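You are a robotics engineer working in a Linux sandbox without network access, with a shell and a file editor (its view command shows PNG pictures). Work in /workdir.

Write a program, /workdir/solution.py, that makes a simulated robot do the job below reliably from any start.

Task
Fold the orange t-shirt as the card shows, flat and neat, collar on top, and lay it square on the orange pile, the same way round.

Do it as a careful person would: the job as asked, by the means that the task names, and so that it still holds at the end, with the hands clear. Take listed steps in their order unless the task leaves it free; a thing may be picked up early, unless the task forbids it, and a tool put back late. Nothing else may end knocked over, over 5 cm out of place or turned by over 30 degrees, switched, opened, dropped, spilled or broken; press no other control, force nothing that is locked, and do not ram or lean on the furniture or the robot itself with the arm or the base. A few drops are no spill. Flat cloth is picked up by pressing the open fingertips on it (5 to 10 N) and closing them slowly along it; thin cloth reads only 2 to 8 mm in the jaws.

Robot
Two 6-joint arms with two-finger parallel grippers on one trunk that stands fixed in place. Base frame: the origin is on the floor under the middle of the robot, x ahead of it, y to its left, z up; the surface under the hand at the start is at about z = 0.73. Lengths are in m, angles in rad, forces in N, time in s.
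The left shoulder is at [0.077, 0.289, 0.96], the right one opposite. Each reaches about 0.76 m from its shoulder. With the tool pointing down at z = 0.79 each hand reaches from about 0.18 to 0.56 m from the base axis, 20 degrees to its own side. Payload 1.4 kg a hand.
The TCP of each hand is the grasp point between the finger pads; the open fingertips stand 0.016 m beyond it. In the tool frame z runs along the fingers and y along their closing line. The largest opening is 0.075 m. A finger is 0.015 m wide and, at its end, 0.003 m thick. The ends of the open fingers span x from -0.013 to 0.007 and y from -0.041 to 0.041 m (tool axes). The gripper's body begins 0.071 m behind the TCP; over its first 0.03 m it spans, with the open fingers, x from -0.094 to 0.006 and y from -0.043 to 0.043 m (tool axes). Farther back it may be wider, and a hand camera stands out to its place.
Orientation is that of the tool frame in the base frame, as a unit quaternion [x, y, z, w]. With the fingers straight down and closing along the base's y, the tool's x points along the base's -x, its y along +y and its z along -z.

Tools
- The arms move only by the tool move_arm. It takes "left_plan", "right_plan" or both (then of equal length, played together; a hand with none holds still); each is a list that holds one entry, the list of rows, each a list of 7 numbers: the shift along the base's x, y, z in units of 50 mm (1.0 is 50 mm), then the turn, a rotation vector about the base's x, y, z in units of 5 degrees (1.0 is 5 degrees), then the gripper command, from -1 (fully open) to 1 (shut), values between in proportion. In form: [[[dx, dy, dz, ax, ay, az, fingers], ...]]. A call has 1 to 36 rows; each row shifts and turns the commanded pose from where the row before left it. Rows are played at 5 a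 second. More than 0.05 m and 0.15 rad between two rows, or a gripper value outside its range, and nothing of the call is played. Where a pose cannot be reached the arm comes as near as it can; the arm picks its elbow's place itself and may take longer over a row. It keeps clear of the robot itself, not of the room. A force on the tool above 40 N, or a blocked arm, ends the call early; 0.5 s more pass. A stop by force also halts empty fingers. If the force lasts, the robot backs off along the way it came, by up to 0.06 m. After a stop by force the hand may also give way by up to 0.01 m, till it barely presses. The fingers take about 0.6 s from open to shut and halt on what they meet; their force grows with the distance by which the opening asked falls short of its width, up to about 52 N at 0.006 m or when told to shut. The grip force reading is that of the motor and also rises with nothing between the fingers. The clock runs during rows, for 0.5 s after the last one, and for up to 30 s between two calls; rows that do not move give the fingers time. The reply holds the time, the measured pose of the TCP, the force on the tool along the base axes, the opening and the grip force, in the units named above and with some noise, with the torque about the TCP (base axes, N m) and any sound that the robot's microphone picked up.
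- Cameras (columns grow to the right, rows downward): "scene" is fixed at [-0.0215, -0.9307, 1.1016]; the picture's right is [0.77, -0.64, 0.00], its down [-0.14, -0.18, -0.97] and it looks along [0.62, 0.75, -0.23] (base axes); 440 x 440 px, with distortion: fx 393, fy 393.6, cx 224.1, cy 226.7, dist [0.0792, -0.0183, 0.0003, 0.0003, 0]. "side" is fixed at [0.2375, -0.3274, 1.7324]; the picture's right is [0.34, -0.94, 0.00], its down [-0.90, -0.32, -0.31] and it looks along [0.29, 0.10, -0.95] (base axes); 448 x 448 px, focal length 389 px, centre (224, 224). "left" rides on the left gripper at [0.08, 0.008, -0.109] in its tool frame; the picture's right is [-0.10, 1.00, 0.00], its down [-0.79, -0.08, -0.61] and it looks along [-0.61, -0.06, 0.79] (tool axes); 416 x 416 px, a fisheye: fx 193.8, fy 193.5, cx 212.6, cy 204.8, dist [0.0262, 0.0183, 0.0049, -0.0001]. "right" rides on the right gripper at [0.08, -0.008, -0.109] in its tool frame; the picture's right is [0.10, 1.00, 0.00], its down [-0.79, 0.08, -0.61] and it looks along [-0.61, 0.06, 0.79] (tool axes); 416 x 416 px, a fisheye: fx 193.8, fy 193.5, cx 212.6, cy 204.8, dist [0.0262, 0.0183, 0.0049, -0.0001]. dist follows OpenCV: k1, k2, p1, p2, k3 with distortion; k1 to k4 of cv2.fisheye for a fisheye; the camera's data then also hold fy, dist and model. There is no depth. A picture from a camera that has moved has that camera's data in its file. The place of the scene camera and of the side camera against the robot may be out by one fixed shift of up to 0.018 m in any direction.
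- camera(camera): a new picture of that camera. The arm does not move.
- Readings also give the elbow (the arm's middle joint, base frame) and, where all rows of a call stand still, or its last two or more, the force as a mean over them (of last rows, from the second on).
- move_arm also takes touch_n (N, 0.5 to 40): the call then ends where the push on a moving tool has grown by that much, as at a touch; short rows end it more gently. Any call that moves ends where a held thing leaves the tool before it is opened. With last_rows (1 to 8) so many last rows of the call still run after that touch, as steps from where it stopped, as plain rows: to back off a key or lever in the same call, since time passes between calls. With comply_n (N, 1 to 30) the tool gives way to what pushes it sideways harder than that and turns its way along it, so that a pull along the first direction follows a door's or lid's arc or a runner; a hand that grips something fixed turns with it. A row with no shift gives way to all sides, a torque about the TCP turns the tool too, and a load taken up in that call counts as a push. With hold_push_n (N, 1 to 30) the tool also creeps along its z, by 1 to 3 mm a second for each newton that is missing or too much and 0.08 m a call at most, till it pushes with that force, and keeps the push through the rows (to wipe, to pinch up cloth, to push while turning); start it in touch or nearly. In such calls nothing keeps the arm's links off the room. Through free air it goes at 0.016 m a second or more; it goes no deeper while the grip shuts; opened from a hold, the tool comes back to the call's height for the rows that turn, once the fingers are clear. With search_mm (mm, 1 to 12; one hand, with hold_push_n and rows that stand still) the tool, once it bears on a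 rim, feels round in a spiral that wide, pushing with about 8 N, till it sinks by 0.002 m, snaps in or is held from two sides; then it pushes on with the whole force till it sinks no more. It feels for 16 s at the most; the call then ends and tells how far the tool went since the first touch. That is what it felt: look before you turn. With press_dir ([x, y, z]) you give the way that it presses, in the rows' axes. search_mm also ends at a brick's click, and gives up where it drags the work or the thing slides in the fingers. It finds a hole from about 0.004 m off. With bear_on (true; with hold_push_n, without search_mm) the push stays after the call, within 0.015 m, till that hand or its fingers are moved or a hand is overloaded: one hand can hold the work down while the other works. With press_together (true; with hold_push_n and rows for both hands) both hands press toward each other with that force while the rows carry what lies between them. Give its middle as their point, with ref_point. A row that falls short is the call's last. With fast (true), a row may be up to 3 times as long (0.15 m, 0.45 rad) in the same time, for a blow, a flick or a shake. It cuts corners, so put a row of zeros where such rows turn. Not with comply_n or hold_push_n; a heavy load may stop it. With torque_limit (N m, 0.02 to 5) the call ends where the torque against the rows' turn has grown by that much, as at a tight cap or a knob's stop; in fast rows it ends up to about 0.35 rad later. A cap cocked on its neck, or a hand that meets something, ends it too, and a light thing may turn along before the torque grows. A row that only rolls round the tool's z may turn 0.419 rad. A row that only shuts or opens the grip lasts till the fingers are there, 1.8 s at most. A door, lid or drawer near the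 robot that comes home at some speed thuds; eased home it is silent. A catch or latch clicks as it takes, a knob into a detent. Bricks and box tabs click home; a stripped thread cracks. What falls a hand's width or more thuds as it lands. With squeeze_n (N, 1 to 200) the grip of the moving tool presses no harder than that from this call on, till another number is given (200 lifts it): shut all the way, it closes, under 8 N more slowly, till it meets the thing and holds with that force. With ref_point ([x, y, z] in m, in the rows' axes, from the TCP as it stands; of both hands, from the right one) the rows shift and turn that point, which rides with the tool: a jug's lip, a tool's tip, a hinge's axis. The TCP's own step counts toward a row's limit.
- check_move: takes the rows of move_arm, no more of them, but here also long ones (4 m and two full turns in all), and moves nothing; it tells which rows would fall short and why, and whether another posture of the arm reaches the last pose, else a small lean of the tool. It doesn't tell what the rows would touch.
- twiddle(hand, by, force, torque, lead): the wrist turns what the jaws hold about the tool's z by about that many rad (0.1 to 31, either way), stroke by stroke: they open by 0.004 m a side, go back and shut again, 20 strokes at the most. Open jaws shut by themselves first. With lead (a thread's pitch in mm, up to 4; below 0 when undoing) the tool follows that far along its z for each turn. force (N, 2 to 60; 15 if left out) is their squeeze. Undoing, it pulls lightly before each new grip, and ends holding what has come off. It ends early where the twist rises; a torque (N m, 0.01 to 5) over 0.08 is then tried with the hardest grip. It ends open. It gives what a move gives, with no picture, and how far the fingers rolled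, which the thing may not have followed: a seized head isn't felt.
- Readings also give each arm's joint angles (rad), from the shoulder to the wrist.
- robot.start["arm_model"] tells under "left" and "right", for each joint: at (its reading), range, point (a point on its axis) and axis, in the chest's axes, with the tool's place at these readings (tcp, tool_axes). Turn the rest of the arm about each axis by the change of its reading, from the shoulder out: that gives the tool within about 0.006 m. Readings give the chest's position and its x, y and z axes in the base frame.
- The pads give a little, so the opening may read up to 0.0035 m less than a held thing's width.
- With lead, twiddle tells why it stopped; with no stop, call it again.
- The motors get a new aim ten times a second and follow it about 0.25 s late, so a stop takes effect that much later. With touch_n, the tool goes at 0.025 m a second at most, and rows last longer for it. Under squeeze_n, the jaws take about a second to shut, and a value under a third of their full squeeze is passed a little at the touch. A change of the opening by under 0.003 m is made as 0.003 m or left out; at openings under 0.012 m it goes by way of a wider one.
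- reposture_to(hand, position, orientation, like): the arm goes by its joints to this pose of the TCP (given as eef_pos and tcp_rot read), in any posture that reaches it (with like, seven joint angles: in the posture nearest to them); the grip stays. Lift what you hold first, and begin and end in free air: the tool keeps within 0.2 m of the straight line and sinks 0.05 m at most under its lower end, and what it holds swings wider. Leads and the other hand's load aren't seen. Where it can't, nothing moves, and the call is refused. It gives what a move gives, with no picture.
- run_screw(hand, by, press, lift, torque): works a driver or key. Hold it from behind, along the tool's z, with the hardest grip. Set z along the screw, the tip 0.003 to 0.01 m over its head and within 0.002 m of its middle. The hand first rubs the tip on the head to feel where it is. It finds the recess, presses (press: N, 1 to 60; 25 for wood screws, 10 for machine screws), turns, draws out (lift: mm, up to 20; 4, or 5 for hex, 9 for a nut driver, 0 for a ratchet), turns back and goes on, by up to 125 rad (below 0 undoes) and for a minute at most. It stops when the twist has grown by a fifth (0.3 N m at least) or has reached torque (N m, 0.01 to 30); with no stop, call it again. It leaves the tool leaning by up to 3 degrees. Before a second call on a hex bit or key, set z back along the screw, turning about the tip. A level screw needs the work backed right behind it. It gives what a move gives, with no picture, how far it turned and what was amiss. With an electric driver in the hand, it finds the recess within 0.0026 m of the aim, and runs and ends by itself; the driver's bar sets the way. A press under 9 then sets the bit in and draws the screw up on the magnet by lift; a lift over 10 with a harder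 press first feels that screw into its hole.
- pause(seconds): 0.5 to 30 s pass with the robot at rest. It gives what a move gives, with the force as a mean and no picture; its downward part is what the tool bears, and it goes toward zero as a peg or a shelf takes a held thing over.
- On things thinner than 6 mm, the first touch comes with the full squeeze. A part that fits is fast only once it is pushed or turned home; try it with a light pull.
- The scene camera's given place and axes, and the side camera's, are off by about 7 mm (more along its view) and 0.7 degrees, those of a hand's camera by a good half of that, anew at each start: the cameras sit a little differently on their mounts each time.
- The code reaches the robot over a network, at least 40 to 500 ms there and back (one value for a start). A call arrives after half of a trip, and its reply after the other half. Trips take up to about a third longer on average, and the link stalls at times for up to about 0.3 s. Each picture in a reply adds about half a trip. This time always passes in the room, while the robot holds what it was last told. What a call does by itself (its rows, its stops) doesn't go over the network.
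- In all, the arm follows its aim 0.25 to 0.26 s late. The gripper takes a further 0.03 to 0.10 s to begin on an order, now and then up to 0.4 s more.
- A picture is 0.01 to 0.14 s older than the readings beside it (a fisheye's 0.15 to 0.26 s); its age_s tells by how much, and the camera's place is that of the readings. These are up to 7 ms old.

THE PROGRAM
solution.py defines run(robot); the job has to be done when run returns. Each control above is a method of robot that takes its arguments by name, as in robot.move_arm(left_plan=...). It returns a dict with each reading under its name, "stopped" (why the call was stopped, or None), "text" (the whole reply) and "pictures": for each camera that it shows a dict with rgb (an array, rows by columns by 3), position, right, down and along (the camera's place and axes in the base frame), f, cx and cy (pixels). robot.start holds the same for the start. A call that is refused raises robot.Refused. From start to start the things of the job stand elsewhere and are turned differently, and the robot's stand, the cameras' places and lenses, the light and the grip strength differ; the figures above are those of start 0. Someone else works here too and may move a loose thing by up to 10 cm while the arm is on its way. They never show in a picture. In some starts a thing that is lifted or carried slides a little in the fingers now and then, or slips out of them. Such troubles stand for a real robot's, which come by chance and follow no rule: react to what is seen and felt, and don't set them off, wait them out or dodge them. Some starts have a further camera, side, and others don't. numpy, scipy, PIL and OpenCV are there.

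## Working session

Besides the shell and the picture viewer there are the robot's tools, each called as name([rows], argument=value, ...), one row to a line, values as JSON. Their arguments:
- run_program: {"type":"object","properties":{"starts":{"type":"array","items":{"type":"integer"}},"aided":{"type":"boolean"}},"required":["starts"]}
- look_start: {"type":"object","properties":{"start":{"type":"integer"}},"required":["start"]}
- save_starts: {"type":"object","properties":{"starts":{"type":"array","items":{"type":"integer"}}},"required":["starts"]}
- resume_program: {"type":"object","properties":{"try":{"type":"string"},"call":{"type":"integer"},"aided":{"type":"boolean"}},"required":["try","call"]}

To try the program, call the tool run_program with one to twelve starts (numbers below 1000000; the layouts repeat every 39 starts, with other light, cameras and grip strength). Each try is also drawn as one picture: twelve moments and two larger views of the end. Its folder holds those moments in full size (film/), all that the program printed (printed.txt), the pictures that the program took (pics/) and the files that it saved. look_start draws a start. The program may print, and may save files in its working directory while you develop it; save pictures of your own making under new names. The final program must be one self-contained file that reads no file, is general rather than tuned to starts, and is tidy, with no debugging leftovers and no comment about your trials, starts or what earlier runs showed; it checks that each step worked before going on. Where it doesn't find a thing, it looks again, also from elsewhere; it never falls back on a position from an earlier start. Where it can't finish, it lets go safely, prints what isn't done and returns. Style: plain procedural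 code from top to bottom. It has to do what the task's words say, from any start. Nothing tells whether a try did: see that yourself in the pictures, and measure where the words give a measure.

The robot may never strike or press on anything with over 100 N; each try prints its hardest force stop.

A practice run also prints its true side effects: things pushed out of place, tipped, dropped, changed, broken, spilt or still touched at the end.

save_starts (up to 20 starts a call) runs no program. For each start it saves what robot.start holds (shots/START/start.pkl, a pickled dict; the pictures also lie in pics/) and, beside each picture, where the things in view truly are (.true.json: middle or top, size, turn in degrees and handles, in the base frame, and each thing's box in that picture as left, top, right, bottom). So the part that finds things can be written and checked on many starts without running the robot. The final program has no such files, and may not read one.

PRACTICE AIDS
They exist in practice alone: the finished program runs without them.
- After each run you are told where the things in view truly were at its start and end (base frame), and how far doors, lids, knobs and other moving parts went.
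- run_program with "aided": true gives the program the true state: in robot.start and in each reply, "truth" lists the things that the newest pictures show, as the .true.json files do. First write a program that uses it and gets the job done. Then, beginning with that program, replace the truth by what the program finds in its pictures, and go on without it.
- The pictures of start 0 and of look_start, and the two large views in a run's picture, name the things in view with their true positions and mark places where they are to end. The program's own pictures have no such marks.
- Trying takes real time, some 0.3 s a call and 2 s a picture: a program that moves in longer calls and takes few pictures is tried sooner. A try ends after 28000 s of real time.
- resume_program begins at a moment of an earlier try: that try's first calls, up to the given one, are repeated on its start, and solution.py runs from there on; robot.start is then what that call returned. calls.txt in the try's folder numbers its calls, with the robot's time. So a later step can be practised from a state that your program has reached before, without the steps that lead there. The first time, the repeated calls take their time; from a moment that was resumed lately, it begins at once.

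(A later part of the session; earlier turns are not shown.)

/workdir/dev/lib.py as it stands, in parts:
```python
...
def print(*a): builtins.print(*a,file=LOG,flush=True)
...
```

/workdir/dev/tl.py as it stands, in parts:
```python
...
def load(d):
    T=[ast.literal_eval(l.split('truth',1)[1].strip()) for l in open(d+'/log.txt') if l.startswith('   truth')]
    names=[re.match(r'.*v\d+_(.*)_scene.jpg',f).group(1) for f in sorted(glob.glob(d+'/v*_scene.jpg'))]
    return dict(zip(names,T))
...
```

View /tmp/a.png

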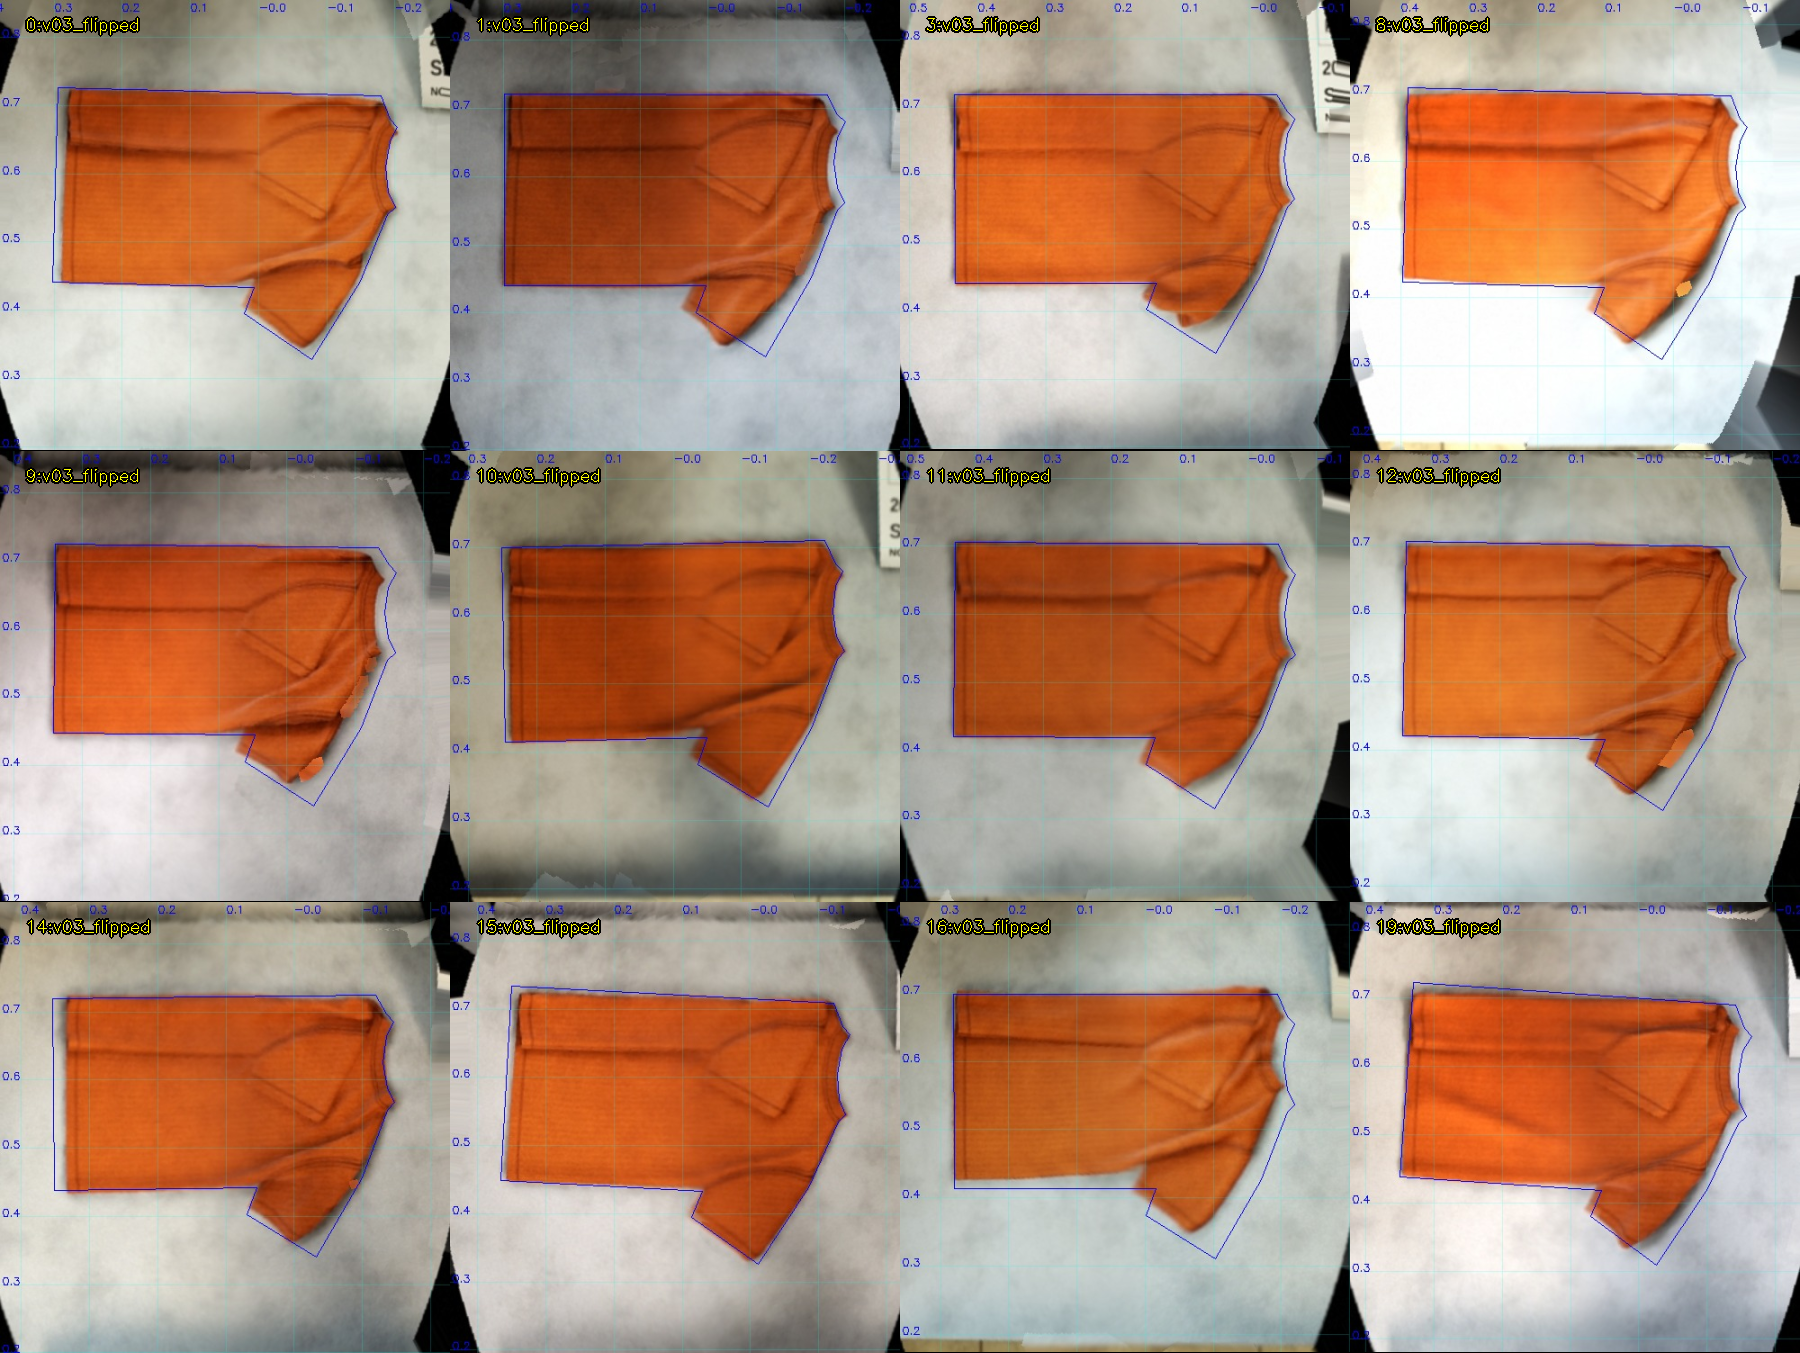

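View /tmp/c.png

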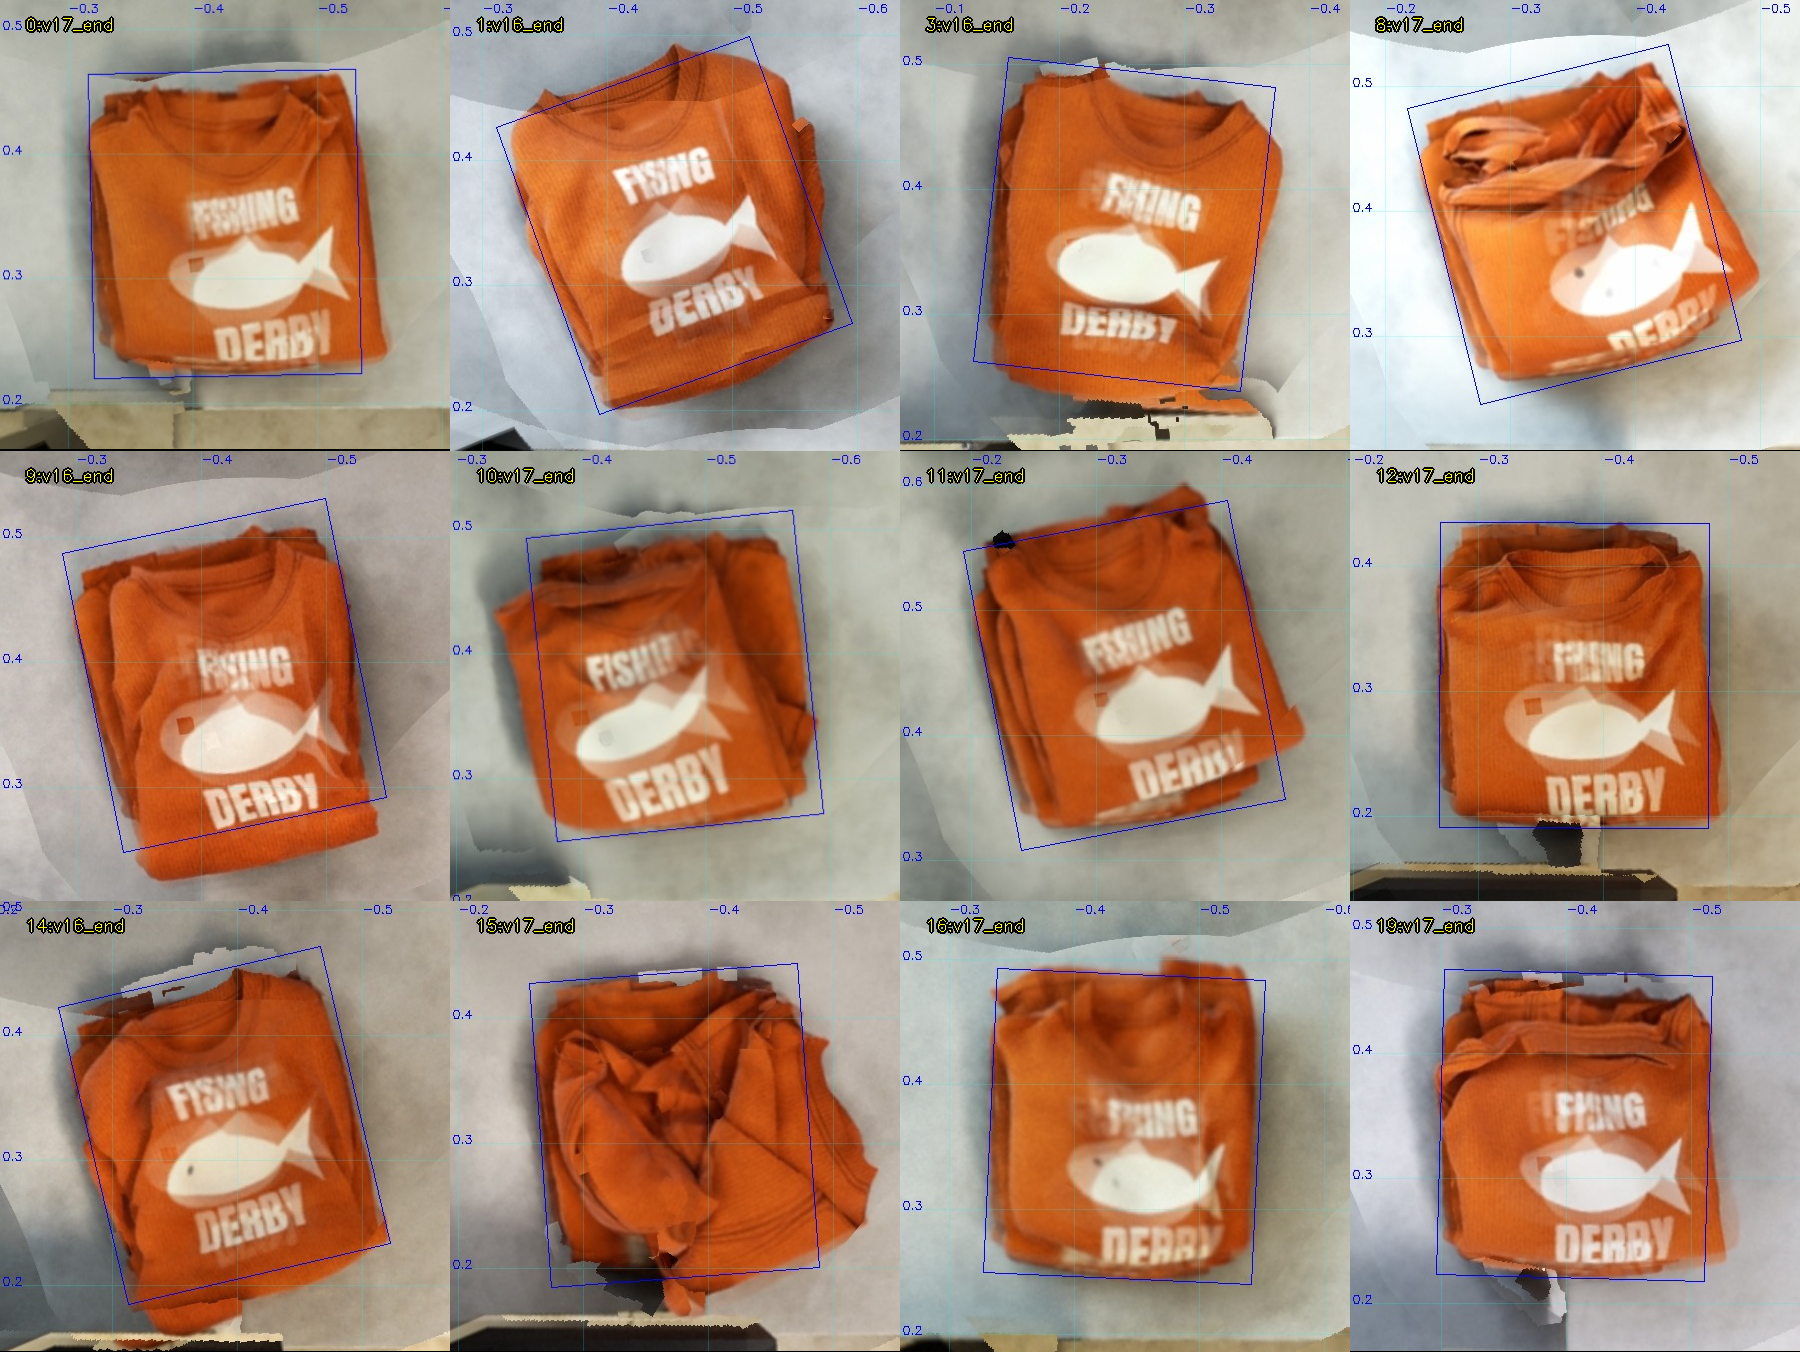

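View /tmp/b.png

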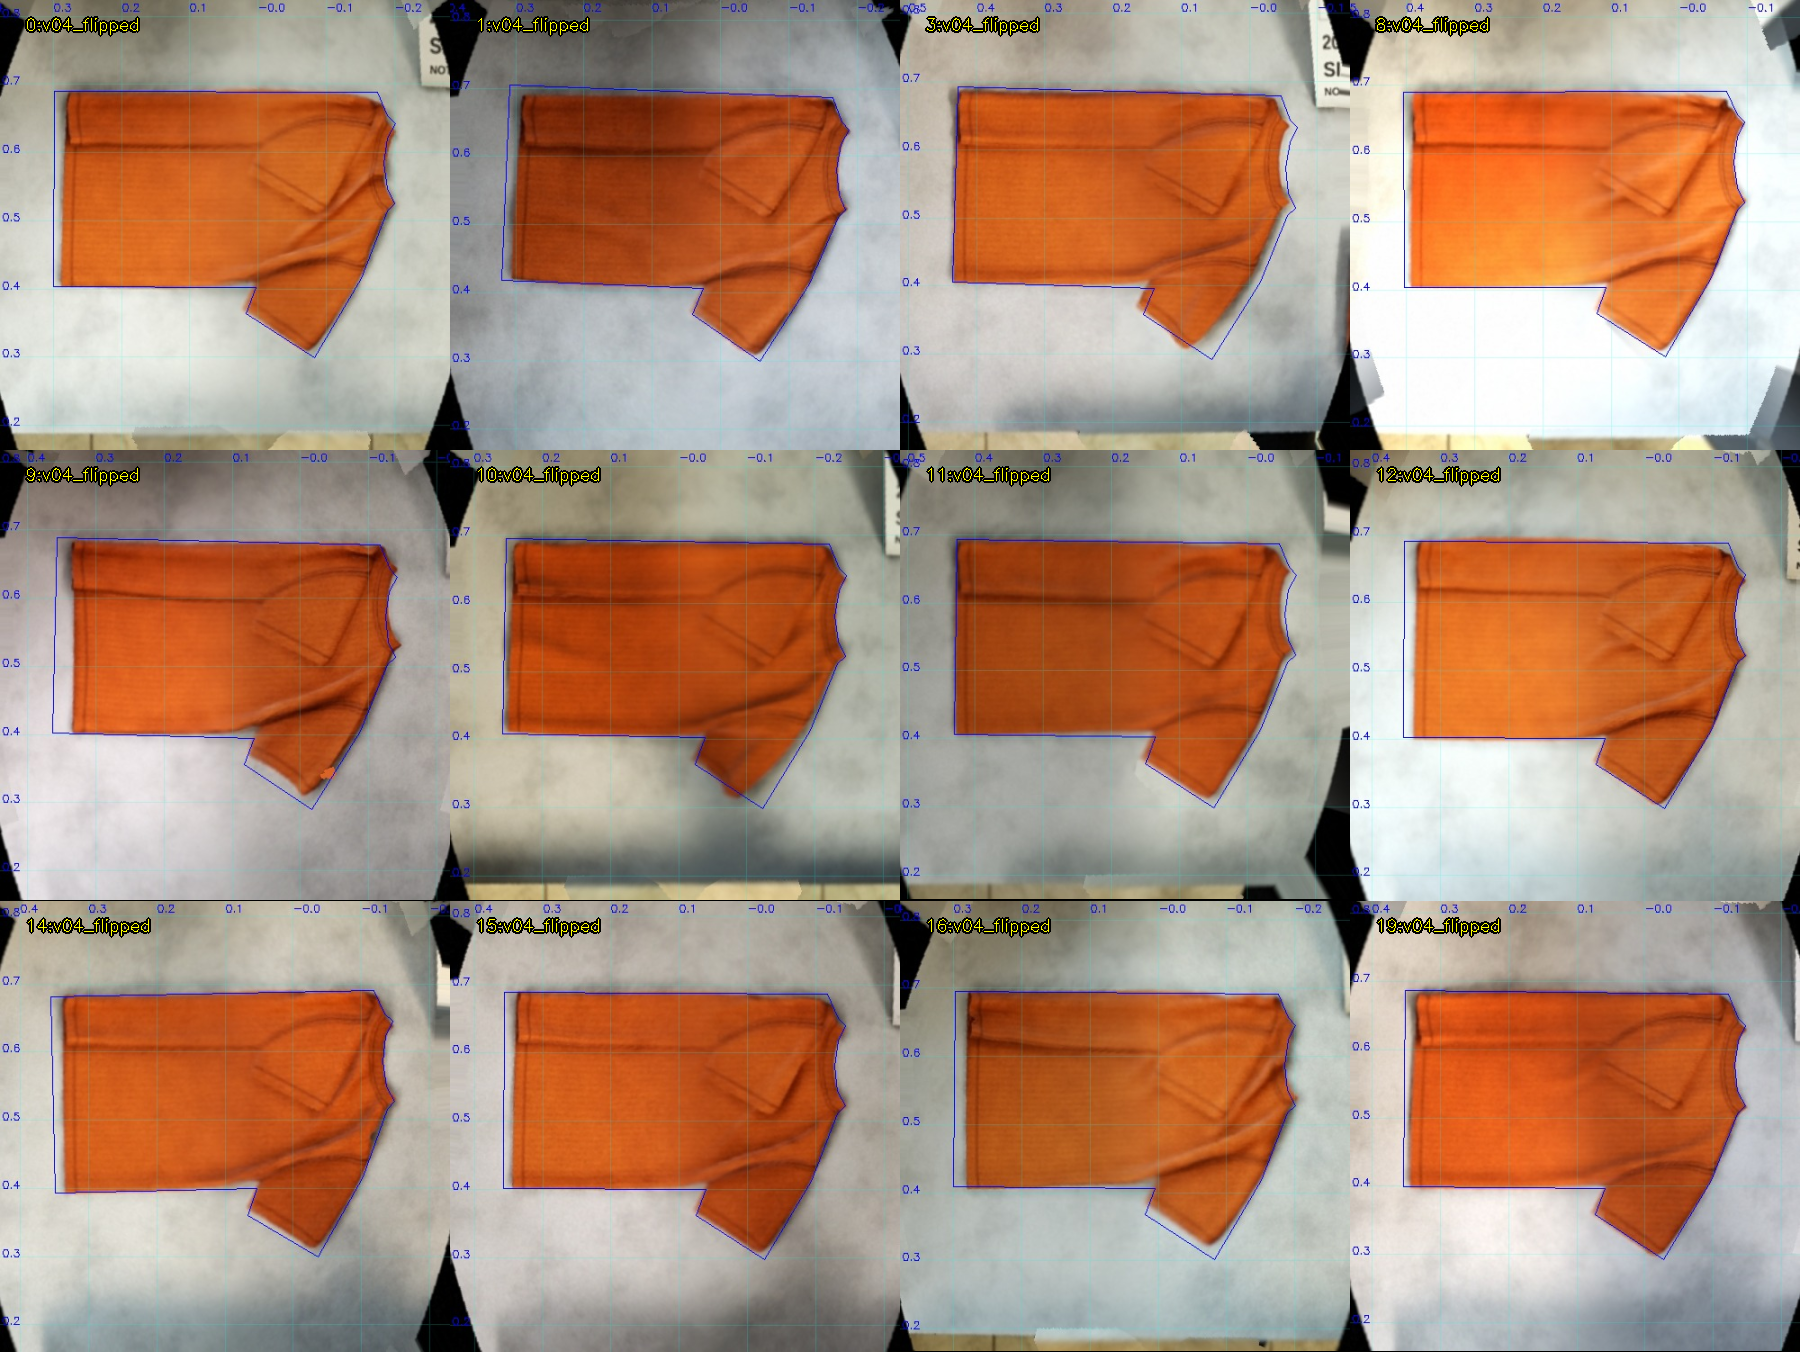

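```bash
cd /workdir && grep -n -A12 "g=slide(frame" runs/011_start0/solution.py | cut -c1-330; grep -h VAR runs/011_start*/log.txt; ls -d runs/011_start*; grep -n -B1 -A12 "def reachable" runs/011_start0/solution.py; cat runs/013_start9/log.txt | cut -c1-250 | sed -n 10,40p
```

```text
683:    g=slide(frame,(0.25,0),[(0.47,c0+0.085,q*0.3),(0.475,c0+0.09,q*0.7),(0.475,yc,q-0.07)],{'left':((0.11,0.14),tool(0)),'right':((0.39,-0.15),tool(90))},0.733)
684-    f,pts=see('turned',OUTLINE,g)
685-    vA=-0.112
686-    uh=crossing(line(pts,(0,-0.16),(0,0.0),0.02),np.array([(0,vA),(1,vA)]))[0];us=crossing(line(pts,(0.486,-0.078),(0.451,-0.169),0.02),np.array([(0,vA),(1,vA)]))[0]
687-    note('ends',uh,us)
688-    if not pinch({h:(at_height(placed(f,[u,vA]),0.733),facing(h)) for h,u in(('left',uh+0.012),('right',us-0.014))},0.04): note('MISSED A')
689-    yy=np.linalg.norm((where('left')[0]-where('right')[0])[:2])/2+0.003;xp=placed(f,[0.25,vA])[0]
690-    def wp(x,z,tilt,*r): return {h:((x,yc+0.013+s*yy,z),tool(-s*90,tilt),*r) for h,s in SIDE.items()}
691-    move(seq(wp(xp,0.79,0,0,0),wp(xp+0.02,0.95,10),wp(0.33,1.09,28),wp(0.29,1.14,33),wp(0.27,1.15,35),wp(0.262,1.15,35)),speed=0.18,rest=10);snap('hang','scene')
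692-    move(seq(wp(0.27,1.125,32),wp(0.34,1.075,25),wp(0.50,0.93,15),wp(0.62,0.81,27),wp(0.66,0.757,33),wp(0.665,0.75,34)),speed=0.2)
693-    let_go(HANDS,0.03)
694-    f,pts=see('flipped',folded(-1,0.105),frame_at((0.68-0.105,yc),q,(0.25,0)))
695-    A=line(pts,(0.04,0.105),(0.42,0.105));B=line(pts,(0.02,-0.182),(0.26,-0.182),0.04);Hm=line(pts,(0,-0.16),(0,0.08))
runs/011_start0
runs/011_start1
runs/011_start10
runs/011_start11
runs/011_start12
runs/011_start14
runs/011_start15
runs/011_start16
runs/011_start19
runs/011_start3
runs/011_start8
runs/011_start9
131-
132:def reachable(hand, tip, R, axes=None):
133-    """The orientation nearest to R in which the fingertips reach a place with room to spare."""
134-    axes = [[np.cos(a), np.sin(a), 0] for a in np.radians(np.arange(0, 360, 30))] if axes is None else axes
135-    best = room(hand, tip, R), R
136-    for angle in np.radians(np.arange(3, 76, 3)):
137-        if best[0] < 0.012:
138-            options = [turn(angle * np.asarray(axis)) @ R for axis in axes]
139-            best = max([best] + [(room(hand, tip, Q), Q) for Q in options], key=lambda option: option[0])
140-    return best[1]
141-
142-
143-def reading(hand):
144-    return np.array(S.now[hand + '_eef_pos']), Rot.from_quat(S.now[hand + '_tcp_rot']).as_matrix()
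survey [ 0.1714  0.0012 -0.0017] 0.71502537 [1.  0.8 0.6 0.8 0.3 0.5 0.3 0.4 0.5 0.5 0.5 0.6 0.5 0.4 0.4 0.5] [-0.0013 -0.0403  0.0503  0.0045  0.0057  0.0147  0.0014 -0.0039  0.0142  0.0227 -0.0004  0.0052  0.0038  0.0007  0.0051 -0.0074 -0.0033 -0.
pile0 [ 0.39   -0.42    0.2094] 0.6507936
  t=31.2 w=54 l [0.2801 0.1421 0.7451] err[-1  1 -1] F[0 0 2] w0.0000 r [ 0.562  -0.1477  0.7475] err[1 2 1] F[1 0 1] w0.0000 
  t=32.7 w=66 l [0.2789 0.1428 0.7359] err[-3  2  3] F[ 2  0 10] w0.0000 r [ 0.5588 -0.1491  0.7329] err[-2  0  0] F[2 1 9] w0.0000 
  t=37.5 w=154 l [0.6193 0.2293 0.735 ] err[-5  3  2] F[-8  2  8] w0.0000 r [ 0.3165 -0.0416  0.7354] err[ 1 -9  2] F[4 1 5] w0.0000 
  t=39.0 w=170 l [0.6167 0.2841 0.7995] err[-3  5 -4] F[ 7 -1 -1] w0.0000 r [ 0.3161 -0.0904  0.7996] err[ 0  1 -3] F[ 2  2 -1] w0.0000 
  t=43.1 w=174 l [0.4677 0.2854 0.9644] err[-7 -1 -6] F[ 3  0 -1] w0.0749 r [ 0.4741 -0.0953  0.9708] err[-1 -1  1] F[-7 -3 -3] w0.0749 
SEE turned guess [ 0.4925  0.3456 -1.6408] found [ 0.4774  0.343  -1.5845] cover 0.85
   truth {'centre': [0.474, 0.081, 0.732], 'corners': [[0.198, -0.043, 0.732], [0.745, -0.045, 0.732], [0.659, 0.337, 0.732], [0.297, 0.34, 0.732]], 'top_z': 0.737, 'own_corners': [[0.659, 0.337, 0.732], [0.297, 0.34, 0.732], [0.198, -0.043, 0.732], 
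  t=46.9 w=187 l [0.3731 0.3255 0.7453] err[-3 -1 -1] F[0 1 2] w0.0403 r [ 0.368  -0.1189  0.7411] err[-2  0 -5] F[0 0 1] w0.0399 
  t=47.9 w=193 r [ 0.3672 -0.1195  0.7419] err[-3 -1 -4] F[ 3  2 -2] w0.0399 
  t=49.6 w=209 l [0.373  0.3254 0.7337] err[-3 -1  1] F[-2  0 13] w0.0399 r [ 0.3691 -0.1187  0.7332] err[-1  0  0] F[ 1  1 10] w0.0399 
DOWN [('left', [-3.0, -1.0, 1.0]), ('right', [-1.0, -0.0, 0.0])]
  t=52.9 w=267 l [0.374  0.3268 0.7338] err[-2  1  1] F[-3  0 12] w0.0033 r [ 0.3688 -0.1187  0.7332] err[-1  0  0] F[-1 -1 10] w0.0026 
PINCH [('left', [-2.0, 1.0, 1.0], 0.0033, 46.8), ('right', [-1.0, -0.0, 0.0], 0.0026, 50.1)]
  t=54.8 w=296 l [0.373  0.3261 0.7508] err[-1 -1 -1] F[ 1 -1 -2] w0.0033 r [ 0.3684 -0.1207  0.7487] err[ 0 -2 -2] F[ 1  0 -3] w0.0026 
HELD [('left', 0.0033, 46.3), ('right', 0.0026, 50.1)]
  t=61.2 w=373 l [0.2579 0.3348 1.1495] err[-4 -1 -1] F[0 1 1] w0.0033 r [ 0.257  -0.1178  1.1473] err[-5 -1 -3] F[1 1 1] w0.0026 
  t=65.7 w=461 l [0.6889 0.3317 0.7482] err[-6 -4 -2] F[-7 -1  3] w0.0033 r [ 0.688  -0.1177  0.7467] err[-7  0 -3] F[-8 -4  2] w0.0026 
  t=68.0 w=486 l [0.6999 0.3384 0.8246] err[5 3 5] F[-1 -1 -2] w0.0304 r [ 0.7015 -0.1152  0.8234] err[7 2 3] F[-2  0 -2] w0.0297 
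  t=70.7 w=489 l [0.4941 0.289  0.9719] err[-6  3  2] F[-1  0 -3] w0.0746 r [ 0.4983 -0.0927  0.974 ] err[-2  1  4] F[-2 -2 -3] w0.0746 
SEE flipped guess [ 0.617   0.3462 -1.5708] found [ 0.6302  0.3405 -1.5824] cover 0.90
   truth {'centre': [0.587, 0.086, 0.735], 'corners': [[0.697, -0.131, 0.745], [0.72, 0.341, 0.739], [0.448, 0.346, 0.742], [0.378, -0.016, 0.739]], 'top_z': 0.76, 'own_corners': [[0.463, 0.345, 0.732], [0.628, 0.34, 0.742], [0.535, -0.044, 0.739], [
foldA [0.04   0.095  0.42   0.0939] sideB [ 0.02   -0.1834  0.26   -0.1786] hem [-0.0007 -0.16    0.0012  0.08  ] tip [ 0.3757 -0.247 ] neck [ 0.4687 -0.03    0.4703  0.03  ]
  t=74.7 w=506 l [0.462  0.3287 0.7481] err[-1 -2  2] F[0 0 1] w0.0340 r [ 0.3935 -0.0263  0.7474] err[-4  1  1] F[ 0 -1  2] w0.0340 
  t=75.8 w=520 r [ 0.3989 -0.0289  0.7462] err[ 1 -1  0] F[-3 -2  1] w0.0340 
  t=77.5 w=546 l [0.4606 0.3296 0.7337] err[-3 -1  1] F[-3  0 12] w0.0340 r [ 0.3975 -0.0265  0.7338] err[0 1 1] F[-4 -3 10] w0.0337 
DOWN [('left', [-3.0, -1.0, 1.0]), ('right', [-0.0, 1.0, 1.0])]
  t=81.0 w=588 l [0.4712 0.3306 0.7335] err[8 0 0] F[-2 -1 11] w0.0026 r [ 0.4044 -0.0259  0.734 ] err[7 2 1] F[-1 -2  9] w0.0026 
PINCH [('left', [8.0, 0.0, 0.0], 0.0026, 50.4), ('right', [7.0, 2.0, 1.0], 0.0026, 40.1)]
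  t=82.9 w=613 l [0.4726 0.3306 0.7495] err[ 1  0 -2] F[ 0  0 -2] w0.0026 r [ 0.4022 -0.0279  0.7478] err[-2 -2 -4] F[ 1  0 -3] w0.0026 
```

```bash
cd /workdir && ls runs/012_start0 | grep jpg; grep -n -A10 "g=slide(frame" runs/012_start0/solution.py | cut -c1-300 | tail -7; diff <(sed -n '/^def touch_down/,/^def let_go/p' runs/011_start0/solution.py) <(sed -n '/^def touch_down/,/^def let_go/p' runs/012_start0/solution.py); python3 - <<'E'
import cv2,numpy as np,glob
rows=[]
for r in('011','012'):
    ims=[]
    for n in(0,1,8,9,12,14,19,3):
        f=glob.glob(f'/workdir/runs/{r}_start{n}/v*hang_scene.jpg')
        if not f: continue
        im=cv2.imread(f[0]);hsv=im.astype(int);m=(hsv[...,2]-hsv[...,0]>70)&(hsv[...,2]>1.4*hsv[...,1])
        ys,xs=np.nonzero(m[:190]);cx=int(np.median(xs));y0=int(np.percentile(ys,1))-15
        c=im[max(y0,0):max(y0,0)+200,max(cx-50,0):max(cx-50,0)+100];c=cv2.resize(c,(230,460),interpolation=cv2.INTER_CUBIC);cv2.putText(c,f'{r}:{n}',(5,20),0,0.6,(0,255,255),2);ims.append(c)
    if ims: rows.append(np.hstack(ims))
cv2.imwrite('/tmp/a.png',np.vstack(rows))
E
```

```text
v01_turned.jpg
v02_turned_scene.jpg
v03_flipped.jpg
v04_flipped_scene.jpg
v05_Bdown_scene.jpg
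v06_sides.jpg
v07_sides_scene.jpg
v08_strip.jpg
v09_strip_scene.jpg
v10_packet.jpg
v11_packet_scene.jpg
v12_round.jpg
v13_round_scene.jpg
v14_carry_scene.jpg
v15_carry_right.jpg
v16_carry_left.jpg
v17_laid_scene.jpg
v18_end.jpg
v19_end_scene.jpg
710-    grab('A',{h:(at_height(placed(f,[u,vA]),0.733),facing(h)) for h,u in(('left',uh+0.012),('right',us_-0.014))},0.04,(0,0,0))
711-    yy=np.linalg.norm((where('left')[0]-where('right')[0])[:2])/2+0.003;xp=placed(f,[0.25,vA])[0]
712-    def wp(x,z,tilt,*r): return {h:((x,yc+0.013+s*yy,z),tool(-s*90,tilt),*r) for h,s in SIDE.items()}
713-    move(seq(wp(xp,0.79,0,0,0),wp(xp+0.02,0.95,10),wp(0.33,1.09,28),wp(0.29,1.14,33),wp(0.27,1.15,35),wp(0.262,1.15,35)),speed=0.18,rest=8)
714-    move(seq(wp(0.27,1.125,32),wp(0.34,1.075,25),wp(0.50,0.93,15),wp(0.61,0.81,27),wp(0.65,0.757,33),wp(0.655,0.75,34)),speed=0.2)
715-    move({h:[(S.goal[h][0]+z*UP,None,0.03,0) for z in(0.0005,0.001,0.0015,0.002,0.07)] for h in HANDS},speed=0.18)
716-    f,pts=see('flipped',folded(-1,0.105),frame_at((0.67-0.105,yc),q,(0.25,0)))
17,21c17,18
<     for openings in ([*np.linspace(opening, 0, 6)[1:], 0, 0], [0, 0], [0, 0]):
<         play({hand: [(S.aim[hand][0] - 0.0004 * (k % 2) * UP, S.aim[hand][1], w) for k, w in enumerate(openings, 1)]
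<               for hand in grips})
<         if all(S.now[hand + '_finger_force'] > 25 for hand in grips):
<             break
---
>     play({hand: [(S.aim[hand][0] - 0.0004 * (k % 2) * UP, S.aim[hand][1], w)
>                  for k, w in enumerate([*np.linspace(opening, 0, 6)[1:], 0, 0, 0], 1)] for hand in grips})
23c20,23
<     move({hand: [(where(hand)[0] + 0.004 * UP, None, 0, 0), (where(hand)[0] + 0.018 * UP,)] for hand in grips}, rest=1)
---
>     start = {hand: where(hand)[0] for hand in grips}
>     move({hand: [(tip, None, 0, 2), (tip + 0.002 * UP, None, 0, 0), (tip + 0.006 * UP,), (tip + 0.018 * UP,)]
>           for hand, tip in start.items()}, rest=1)
>     note('HELD', [(h, width(h), S.now[h + '_finger_force']) for h in grips])
27c27
< def let_go(hands, opening=0.04, drift=(0, 0, 0)):
---
> def let_go(hands, onward, opening=0.04, sweep=0.0):
```

View /tmp/a.png

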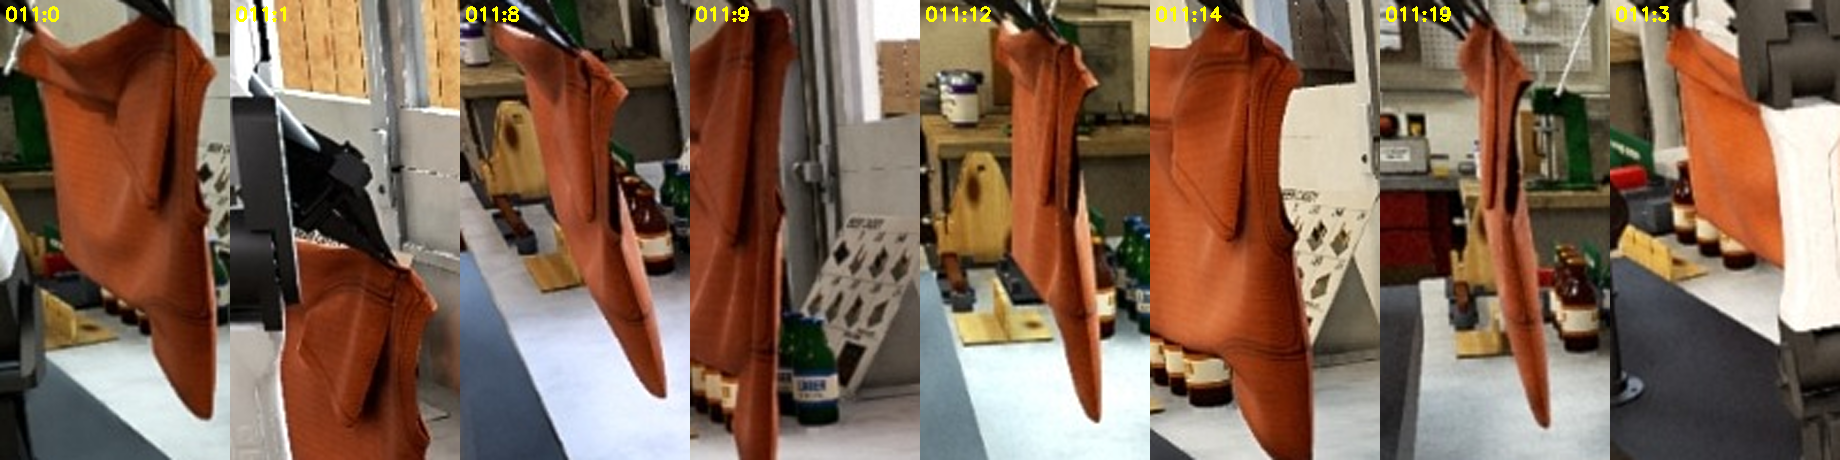

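```bash
cd /workdir && grep truth runs/013_start12/log.txt | tail -7 | cut -c1-700; cat shots/0/pics/*scene.true.json | python3 -c "
import json,sys
for t in json.load(sys.stdin)['things']: print(t)"; ls runs/013_start12/pics | tail -12; sed -n '/SEE round/,$p' runs/013_start12/log.txt | grep -v truth | cut -c1-220
```

```text
   truth {'centre': [0.494, -0.01, 0.737], 'corners': [[0.684, -0.121, 0.738], [0.706, 0.084, 0.74], [0.238, 0.089, 0.738], [0.237, -0.1, 0.739]], 'top_z': 0.766, 'own_corners': [[0.247, -0.052, 0.741], [0.239, 0.013, 0.745], [0.624, -0.07, 0.736], [0.611, 0.007, 0.766]], 'lies_open': 0.53, 'neck': [0.713, -0.008, 0.732]}
   truth {'centre': [0.598, -0.008, 0.743], 'corners': [[0.498, -0.105, 0.744], [0.703, -0.12, 0.736], [0.722, 0.086, 0.74], [0.489, 0.1, 0.738]], 'top_z': 0.785, 'own_corners': [[0.648, -0.037, 0.781], [0.633, 0.03, 0.777], [0.643, -0.069, 0.736], [0.638, 0.011, 0.748]], 'lies_open': 0.29, 'neck': [0.729, -0.007, 0.732]}
   truth {'centre': [0.599, -0.008, 0.742], 'corners': [[0.497, -0.104, 0.755], [0.703, -0.12, 0.737], [0.722, 0.086, 0.74], [0.489, 0.099, 0.738]], 'top_z': 0.773, 'own_corners': [[0.7, -0.036, 0.741], [0.698, 0.019, 0.75], [0.643, -0.069, 0.736], [0.639, 0.012, 0.749]], 'lies_open': 0.29, 'neck': [0.729, -0.007, 0.732]}
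   truth {'centre': [0.405, -0.058, 0.741], 'corners': [[0.334, -0.19, 0.741], [0.551, -0.101, 0.737], [0.452, 0.071, 0.755], [0.264, -0.008, 0.737]], 'top_z': 0.773, 'own_corners': [[0.304, -0.079, 0.736], [0.328, -0.116, 0.744], [0.341, -0.024, 0.735], [0.382, -0.094, 0.752]], 'lies_open': 0.28, 'neck': [0.293, -0.12, 0.732]}
   truth {'centre': [0.2, -0.381, 0.89], 'corners': [[0.197, -0.492, 0.808], [0.223, -0.492, 0.808], [0.235, -0.287, 0.797], [0.182, -0.277, 0.964]], 'top_z': 1.015, 'own_corners': [[0.206, -0.348, 0.99], [0.206, -0.402, 0.994], [0.185, -0.323, 0.921], [0.195, -0.398, 0.925]], 'lies_open': 0.08, 'neck': [0.177, -0.377, 0.993]}
   truth {'centre': [0.3, -0.382, 0.79], 'corners': [[0.205, -0.491, 0.781], [0.39, -0.477, 0.783], [0.379, -0.273, 0.781], [0.213, -0.281, 0.788]], 'top_z': 0.817, 'own_corners': [[0.366, -0.391, 0.775], [0.399, -0.401, 0.804], [0.335, -0.324, 0.795], [0.328, -0.392, 0.794]], 'lies_open': 0.22, 'neck': [0.369, -0.378, 0.803]}
   truth {'centre': [0.296, -0.381, 0.789], 'corners': [[0.203, -0.49, 0.775], [0.413, -0.468, 0.781], [0.386, -0.27, 0.776], [0.208, -0.281, 0.784]], 'top_z': 0.816, 'own_corners': [[0.366, -0.391, 0.777], [0.395, -0.389, 0.778], [0.329, -0.322, 0.798], [0.326, -0.392, 0.794]], 'lies_open': 0.25, 'neck': [0.412, -0.379, 0.776]}
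{'name': 'orange t-shirt', 'centre': [0.484, -0.05, 0.732], 'corners': [[0.224, -0.232, 0.733], [0.611, -0.325, 0.733], [0.611, 0.224, 0.733], [0.224, 0.132, 0.732]], 'top_z': 0.737, 'own_corners': [[0.224, 0.132, 0.732], [0.224, -0.232, 0.733], [0.611, -0.325, 0.733], [0.611, 0.224, 0.733]], 'lies_open': 1.0, 'neck': [0.708, -0.05, 0.732], 'box': [53, 241, 270, 325]}
{'name': 'folded orange t-shirt', 'centre': [0.345, -0.417, 0.761], 'size': [0.215, 0.244, 0.021], 'yaw': -88.0, 'tilt': 0, 'foot_top_z': [0.751, 0.771], 'box': [121, 298, 285, 379]}
{'name': 'folded orange t-shirt', 'centre': [0.342, -0.413, 0.74], 'size': [0.215, 0.244, 0.021], 'yaw': -91.0, 'tilt': 0, 'foot_top_z': [0.728, 0.752], 'box': [117, 334, 281, 391]}
126_scene.json
126_scene.png
130_right.json
130_right.png
133_right.json
133_right.png
135_right.json
135_right.png
137_right.json
137_right.png
138_scene.json
138_scene.png
SEE round guess [ 0.5094 -0.048  -3.0369] found [ 0.5064 -0.0157 -2.6975] cover 0.89
round [[[0.035, 0.104], [0.201, 0.105]], [[0.241, 0.072], [0.241, -0.072]], [[0.201, -0.106], [0.035, -0.102]], [[0.003, -0.072], [-0.008, 0.072]]]
  t=172.0 w=1174 l [0.3572 0.2529 0.95  ] err[-3  3  0] F[3 0 2] w0.0745 
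  t=176.2 w=1178 r [ 0.3794 -0.3788  0.9827] err[-1  1 -2] F[-5  2 -3] w0.0751 
  t=180.8 w=1182 r [ 0.3181 -0.4398  0.9844] err[-2  0 -1] F[ 4 -2  1] w0.0751 
PILE [ 0.3125 -0.3765 -0.0025] -90.14159314562494
CORNERS {'left': array([ 0.232 , -0.0808]), 'right': array([0.2346, 0.0802])} vL 0.0805 SHIFT 0.0
  t=183.2 w=1187 r [ 0.3273 -0.1924  0.9261] err[-2 -4 -4] F[1 0 2] w0.0751 
  t=186.7 w=1195 l [ 0.2721 -0.0346  0.7464] err[-4  1 -4] F[ 0 -1  2] w0.0502 r [ 0.3407 -0.1813  0.7475] err[-2  1 -3] F[0 0 2] w0.0496 
  t=187.9 w=1203 l [ 0.2751 -0.0342  0.7474] err[-1  2 -3] F[ 0 -2  1] w0.0502 
  t=189.6 w=1219 l [ 0.2724 -0.0331  0.736 ] err[-3  3 -1] F[-4  7 20] w0.0499 r [ 0.3408 -0.1835  0.7368] err[-2 -1  0] F[ 0  0 12] w0.0493 
DOWN [('left', [-3.0, 3.0, -1.0]), ('right', [-2.0, -1.0, -0.0])]
  t=202.4 w=1439 l [ 0.2778 -0.0414  0.7355] err[ 2 -5 -2] F[-1  2 11] w0.0029 r [ 0.3461 -0.1793  0.7383] err[4 3 1] F[-1  0 11] w0.0055 
PINCH [('left', [2.0, -5.0, -2.0], 0.0029, 21.9), ('right', [4.0, 3.0, 1.0], 0.0055, 31.1)]
  t=204.4 w=1487 l [ 0.2777 -0.0393  0.7518] err[ 0  2 -2] F[ 0  1 -3] w0.0029 r [ 0.3459 -0.1789  0.7553] err[ 0  0 -1] F[-1 -1 -3] w0.0046 
HELD [('left', 0.0029, 21.1), ('right', 0.0046, 50.2)]
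half 0.07964312855498586 off 0.00105481781476473
  t=212.2 w=1600 l [ 0.196  -0.2947  0.9976] err[-1  3 -4] F[-1  7 -2] w0.0026 r [ 0.1971 -0.455   0.9977] err[ 1  2 -4] F[-2  3 -4] w0.0046 
  t=214.2 w=1624 l [ 0.1965 -0.2961  1.0007] err[ 0  1 -1] F[-1  8 -2] w0.0026 r [ 0.1966 -0.4558  1.0025] err[0 1 1] F[ 0  2 -2] w0.0046 
  t=218.4 w=1678 l [ 0.3848 -0.2985  0.7976] err[-5  0  1] F[-7  7  0] w0.0026 r [ 0.3814 -0.453   0.7929] err[-8  4 -4] F[-2 -1  2] w0.0046 
  t=220.9 w=1705 l [ 0.4183 -0.295   0.8555] err[ 4 -1 -2] F[ 5 -8  0] w0.0502 r [ 0.4182 -0.4612  0.8675] err[ 6 -4  0] F[-1  0 -1] w0.0499 
  t=224.3 w=1708 l [0.3607 0.1986 0.9735] err[ 1 -1  4] F[ 4 -1  2] w0.0502 
  t=228.5 w=1712 r [ 0.2826 -0.3673  0.9041] err[-2  1  0] F[ 3 -1  1] w0.0731 
  t=232.6 w=1717 r [ 0.3447 -0.3453  0.9022] err[-1  1 -2] F[-5  3 -2] w0.0731 
  t=236.8 w=1722 r [ 0.516  -0.3685  0.9132] err[-1  1  0] F[-8  0 -3] w0.0731 
  t=240.1 w=1726 r [ 0.3674 -0.4222  0.9027] err[ 1 -1 -1] F[ 4 -1  1] w0.0731 
```

```bash
cd /workdir && python3 - <<'E'
import cv2,numpy as np,glob
rows=[]
for n in(0,12,16):
    fs=sorted(glob.glob(f'/workdir/runs/013_start{n}/pics/*right.png'))[-4:]
    rows.append(np.hstack([cv2.resize(cv2.imread(f)[40:330,60:350],(460,460),interpolation=cv2.INTER_CUBIC) for f in fs]))
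cv2.imwrite('/tmp/a.png',np.vstack(rows))
E
```

```text
(no output)
```

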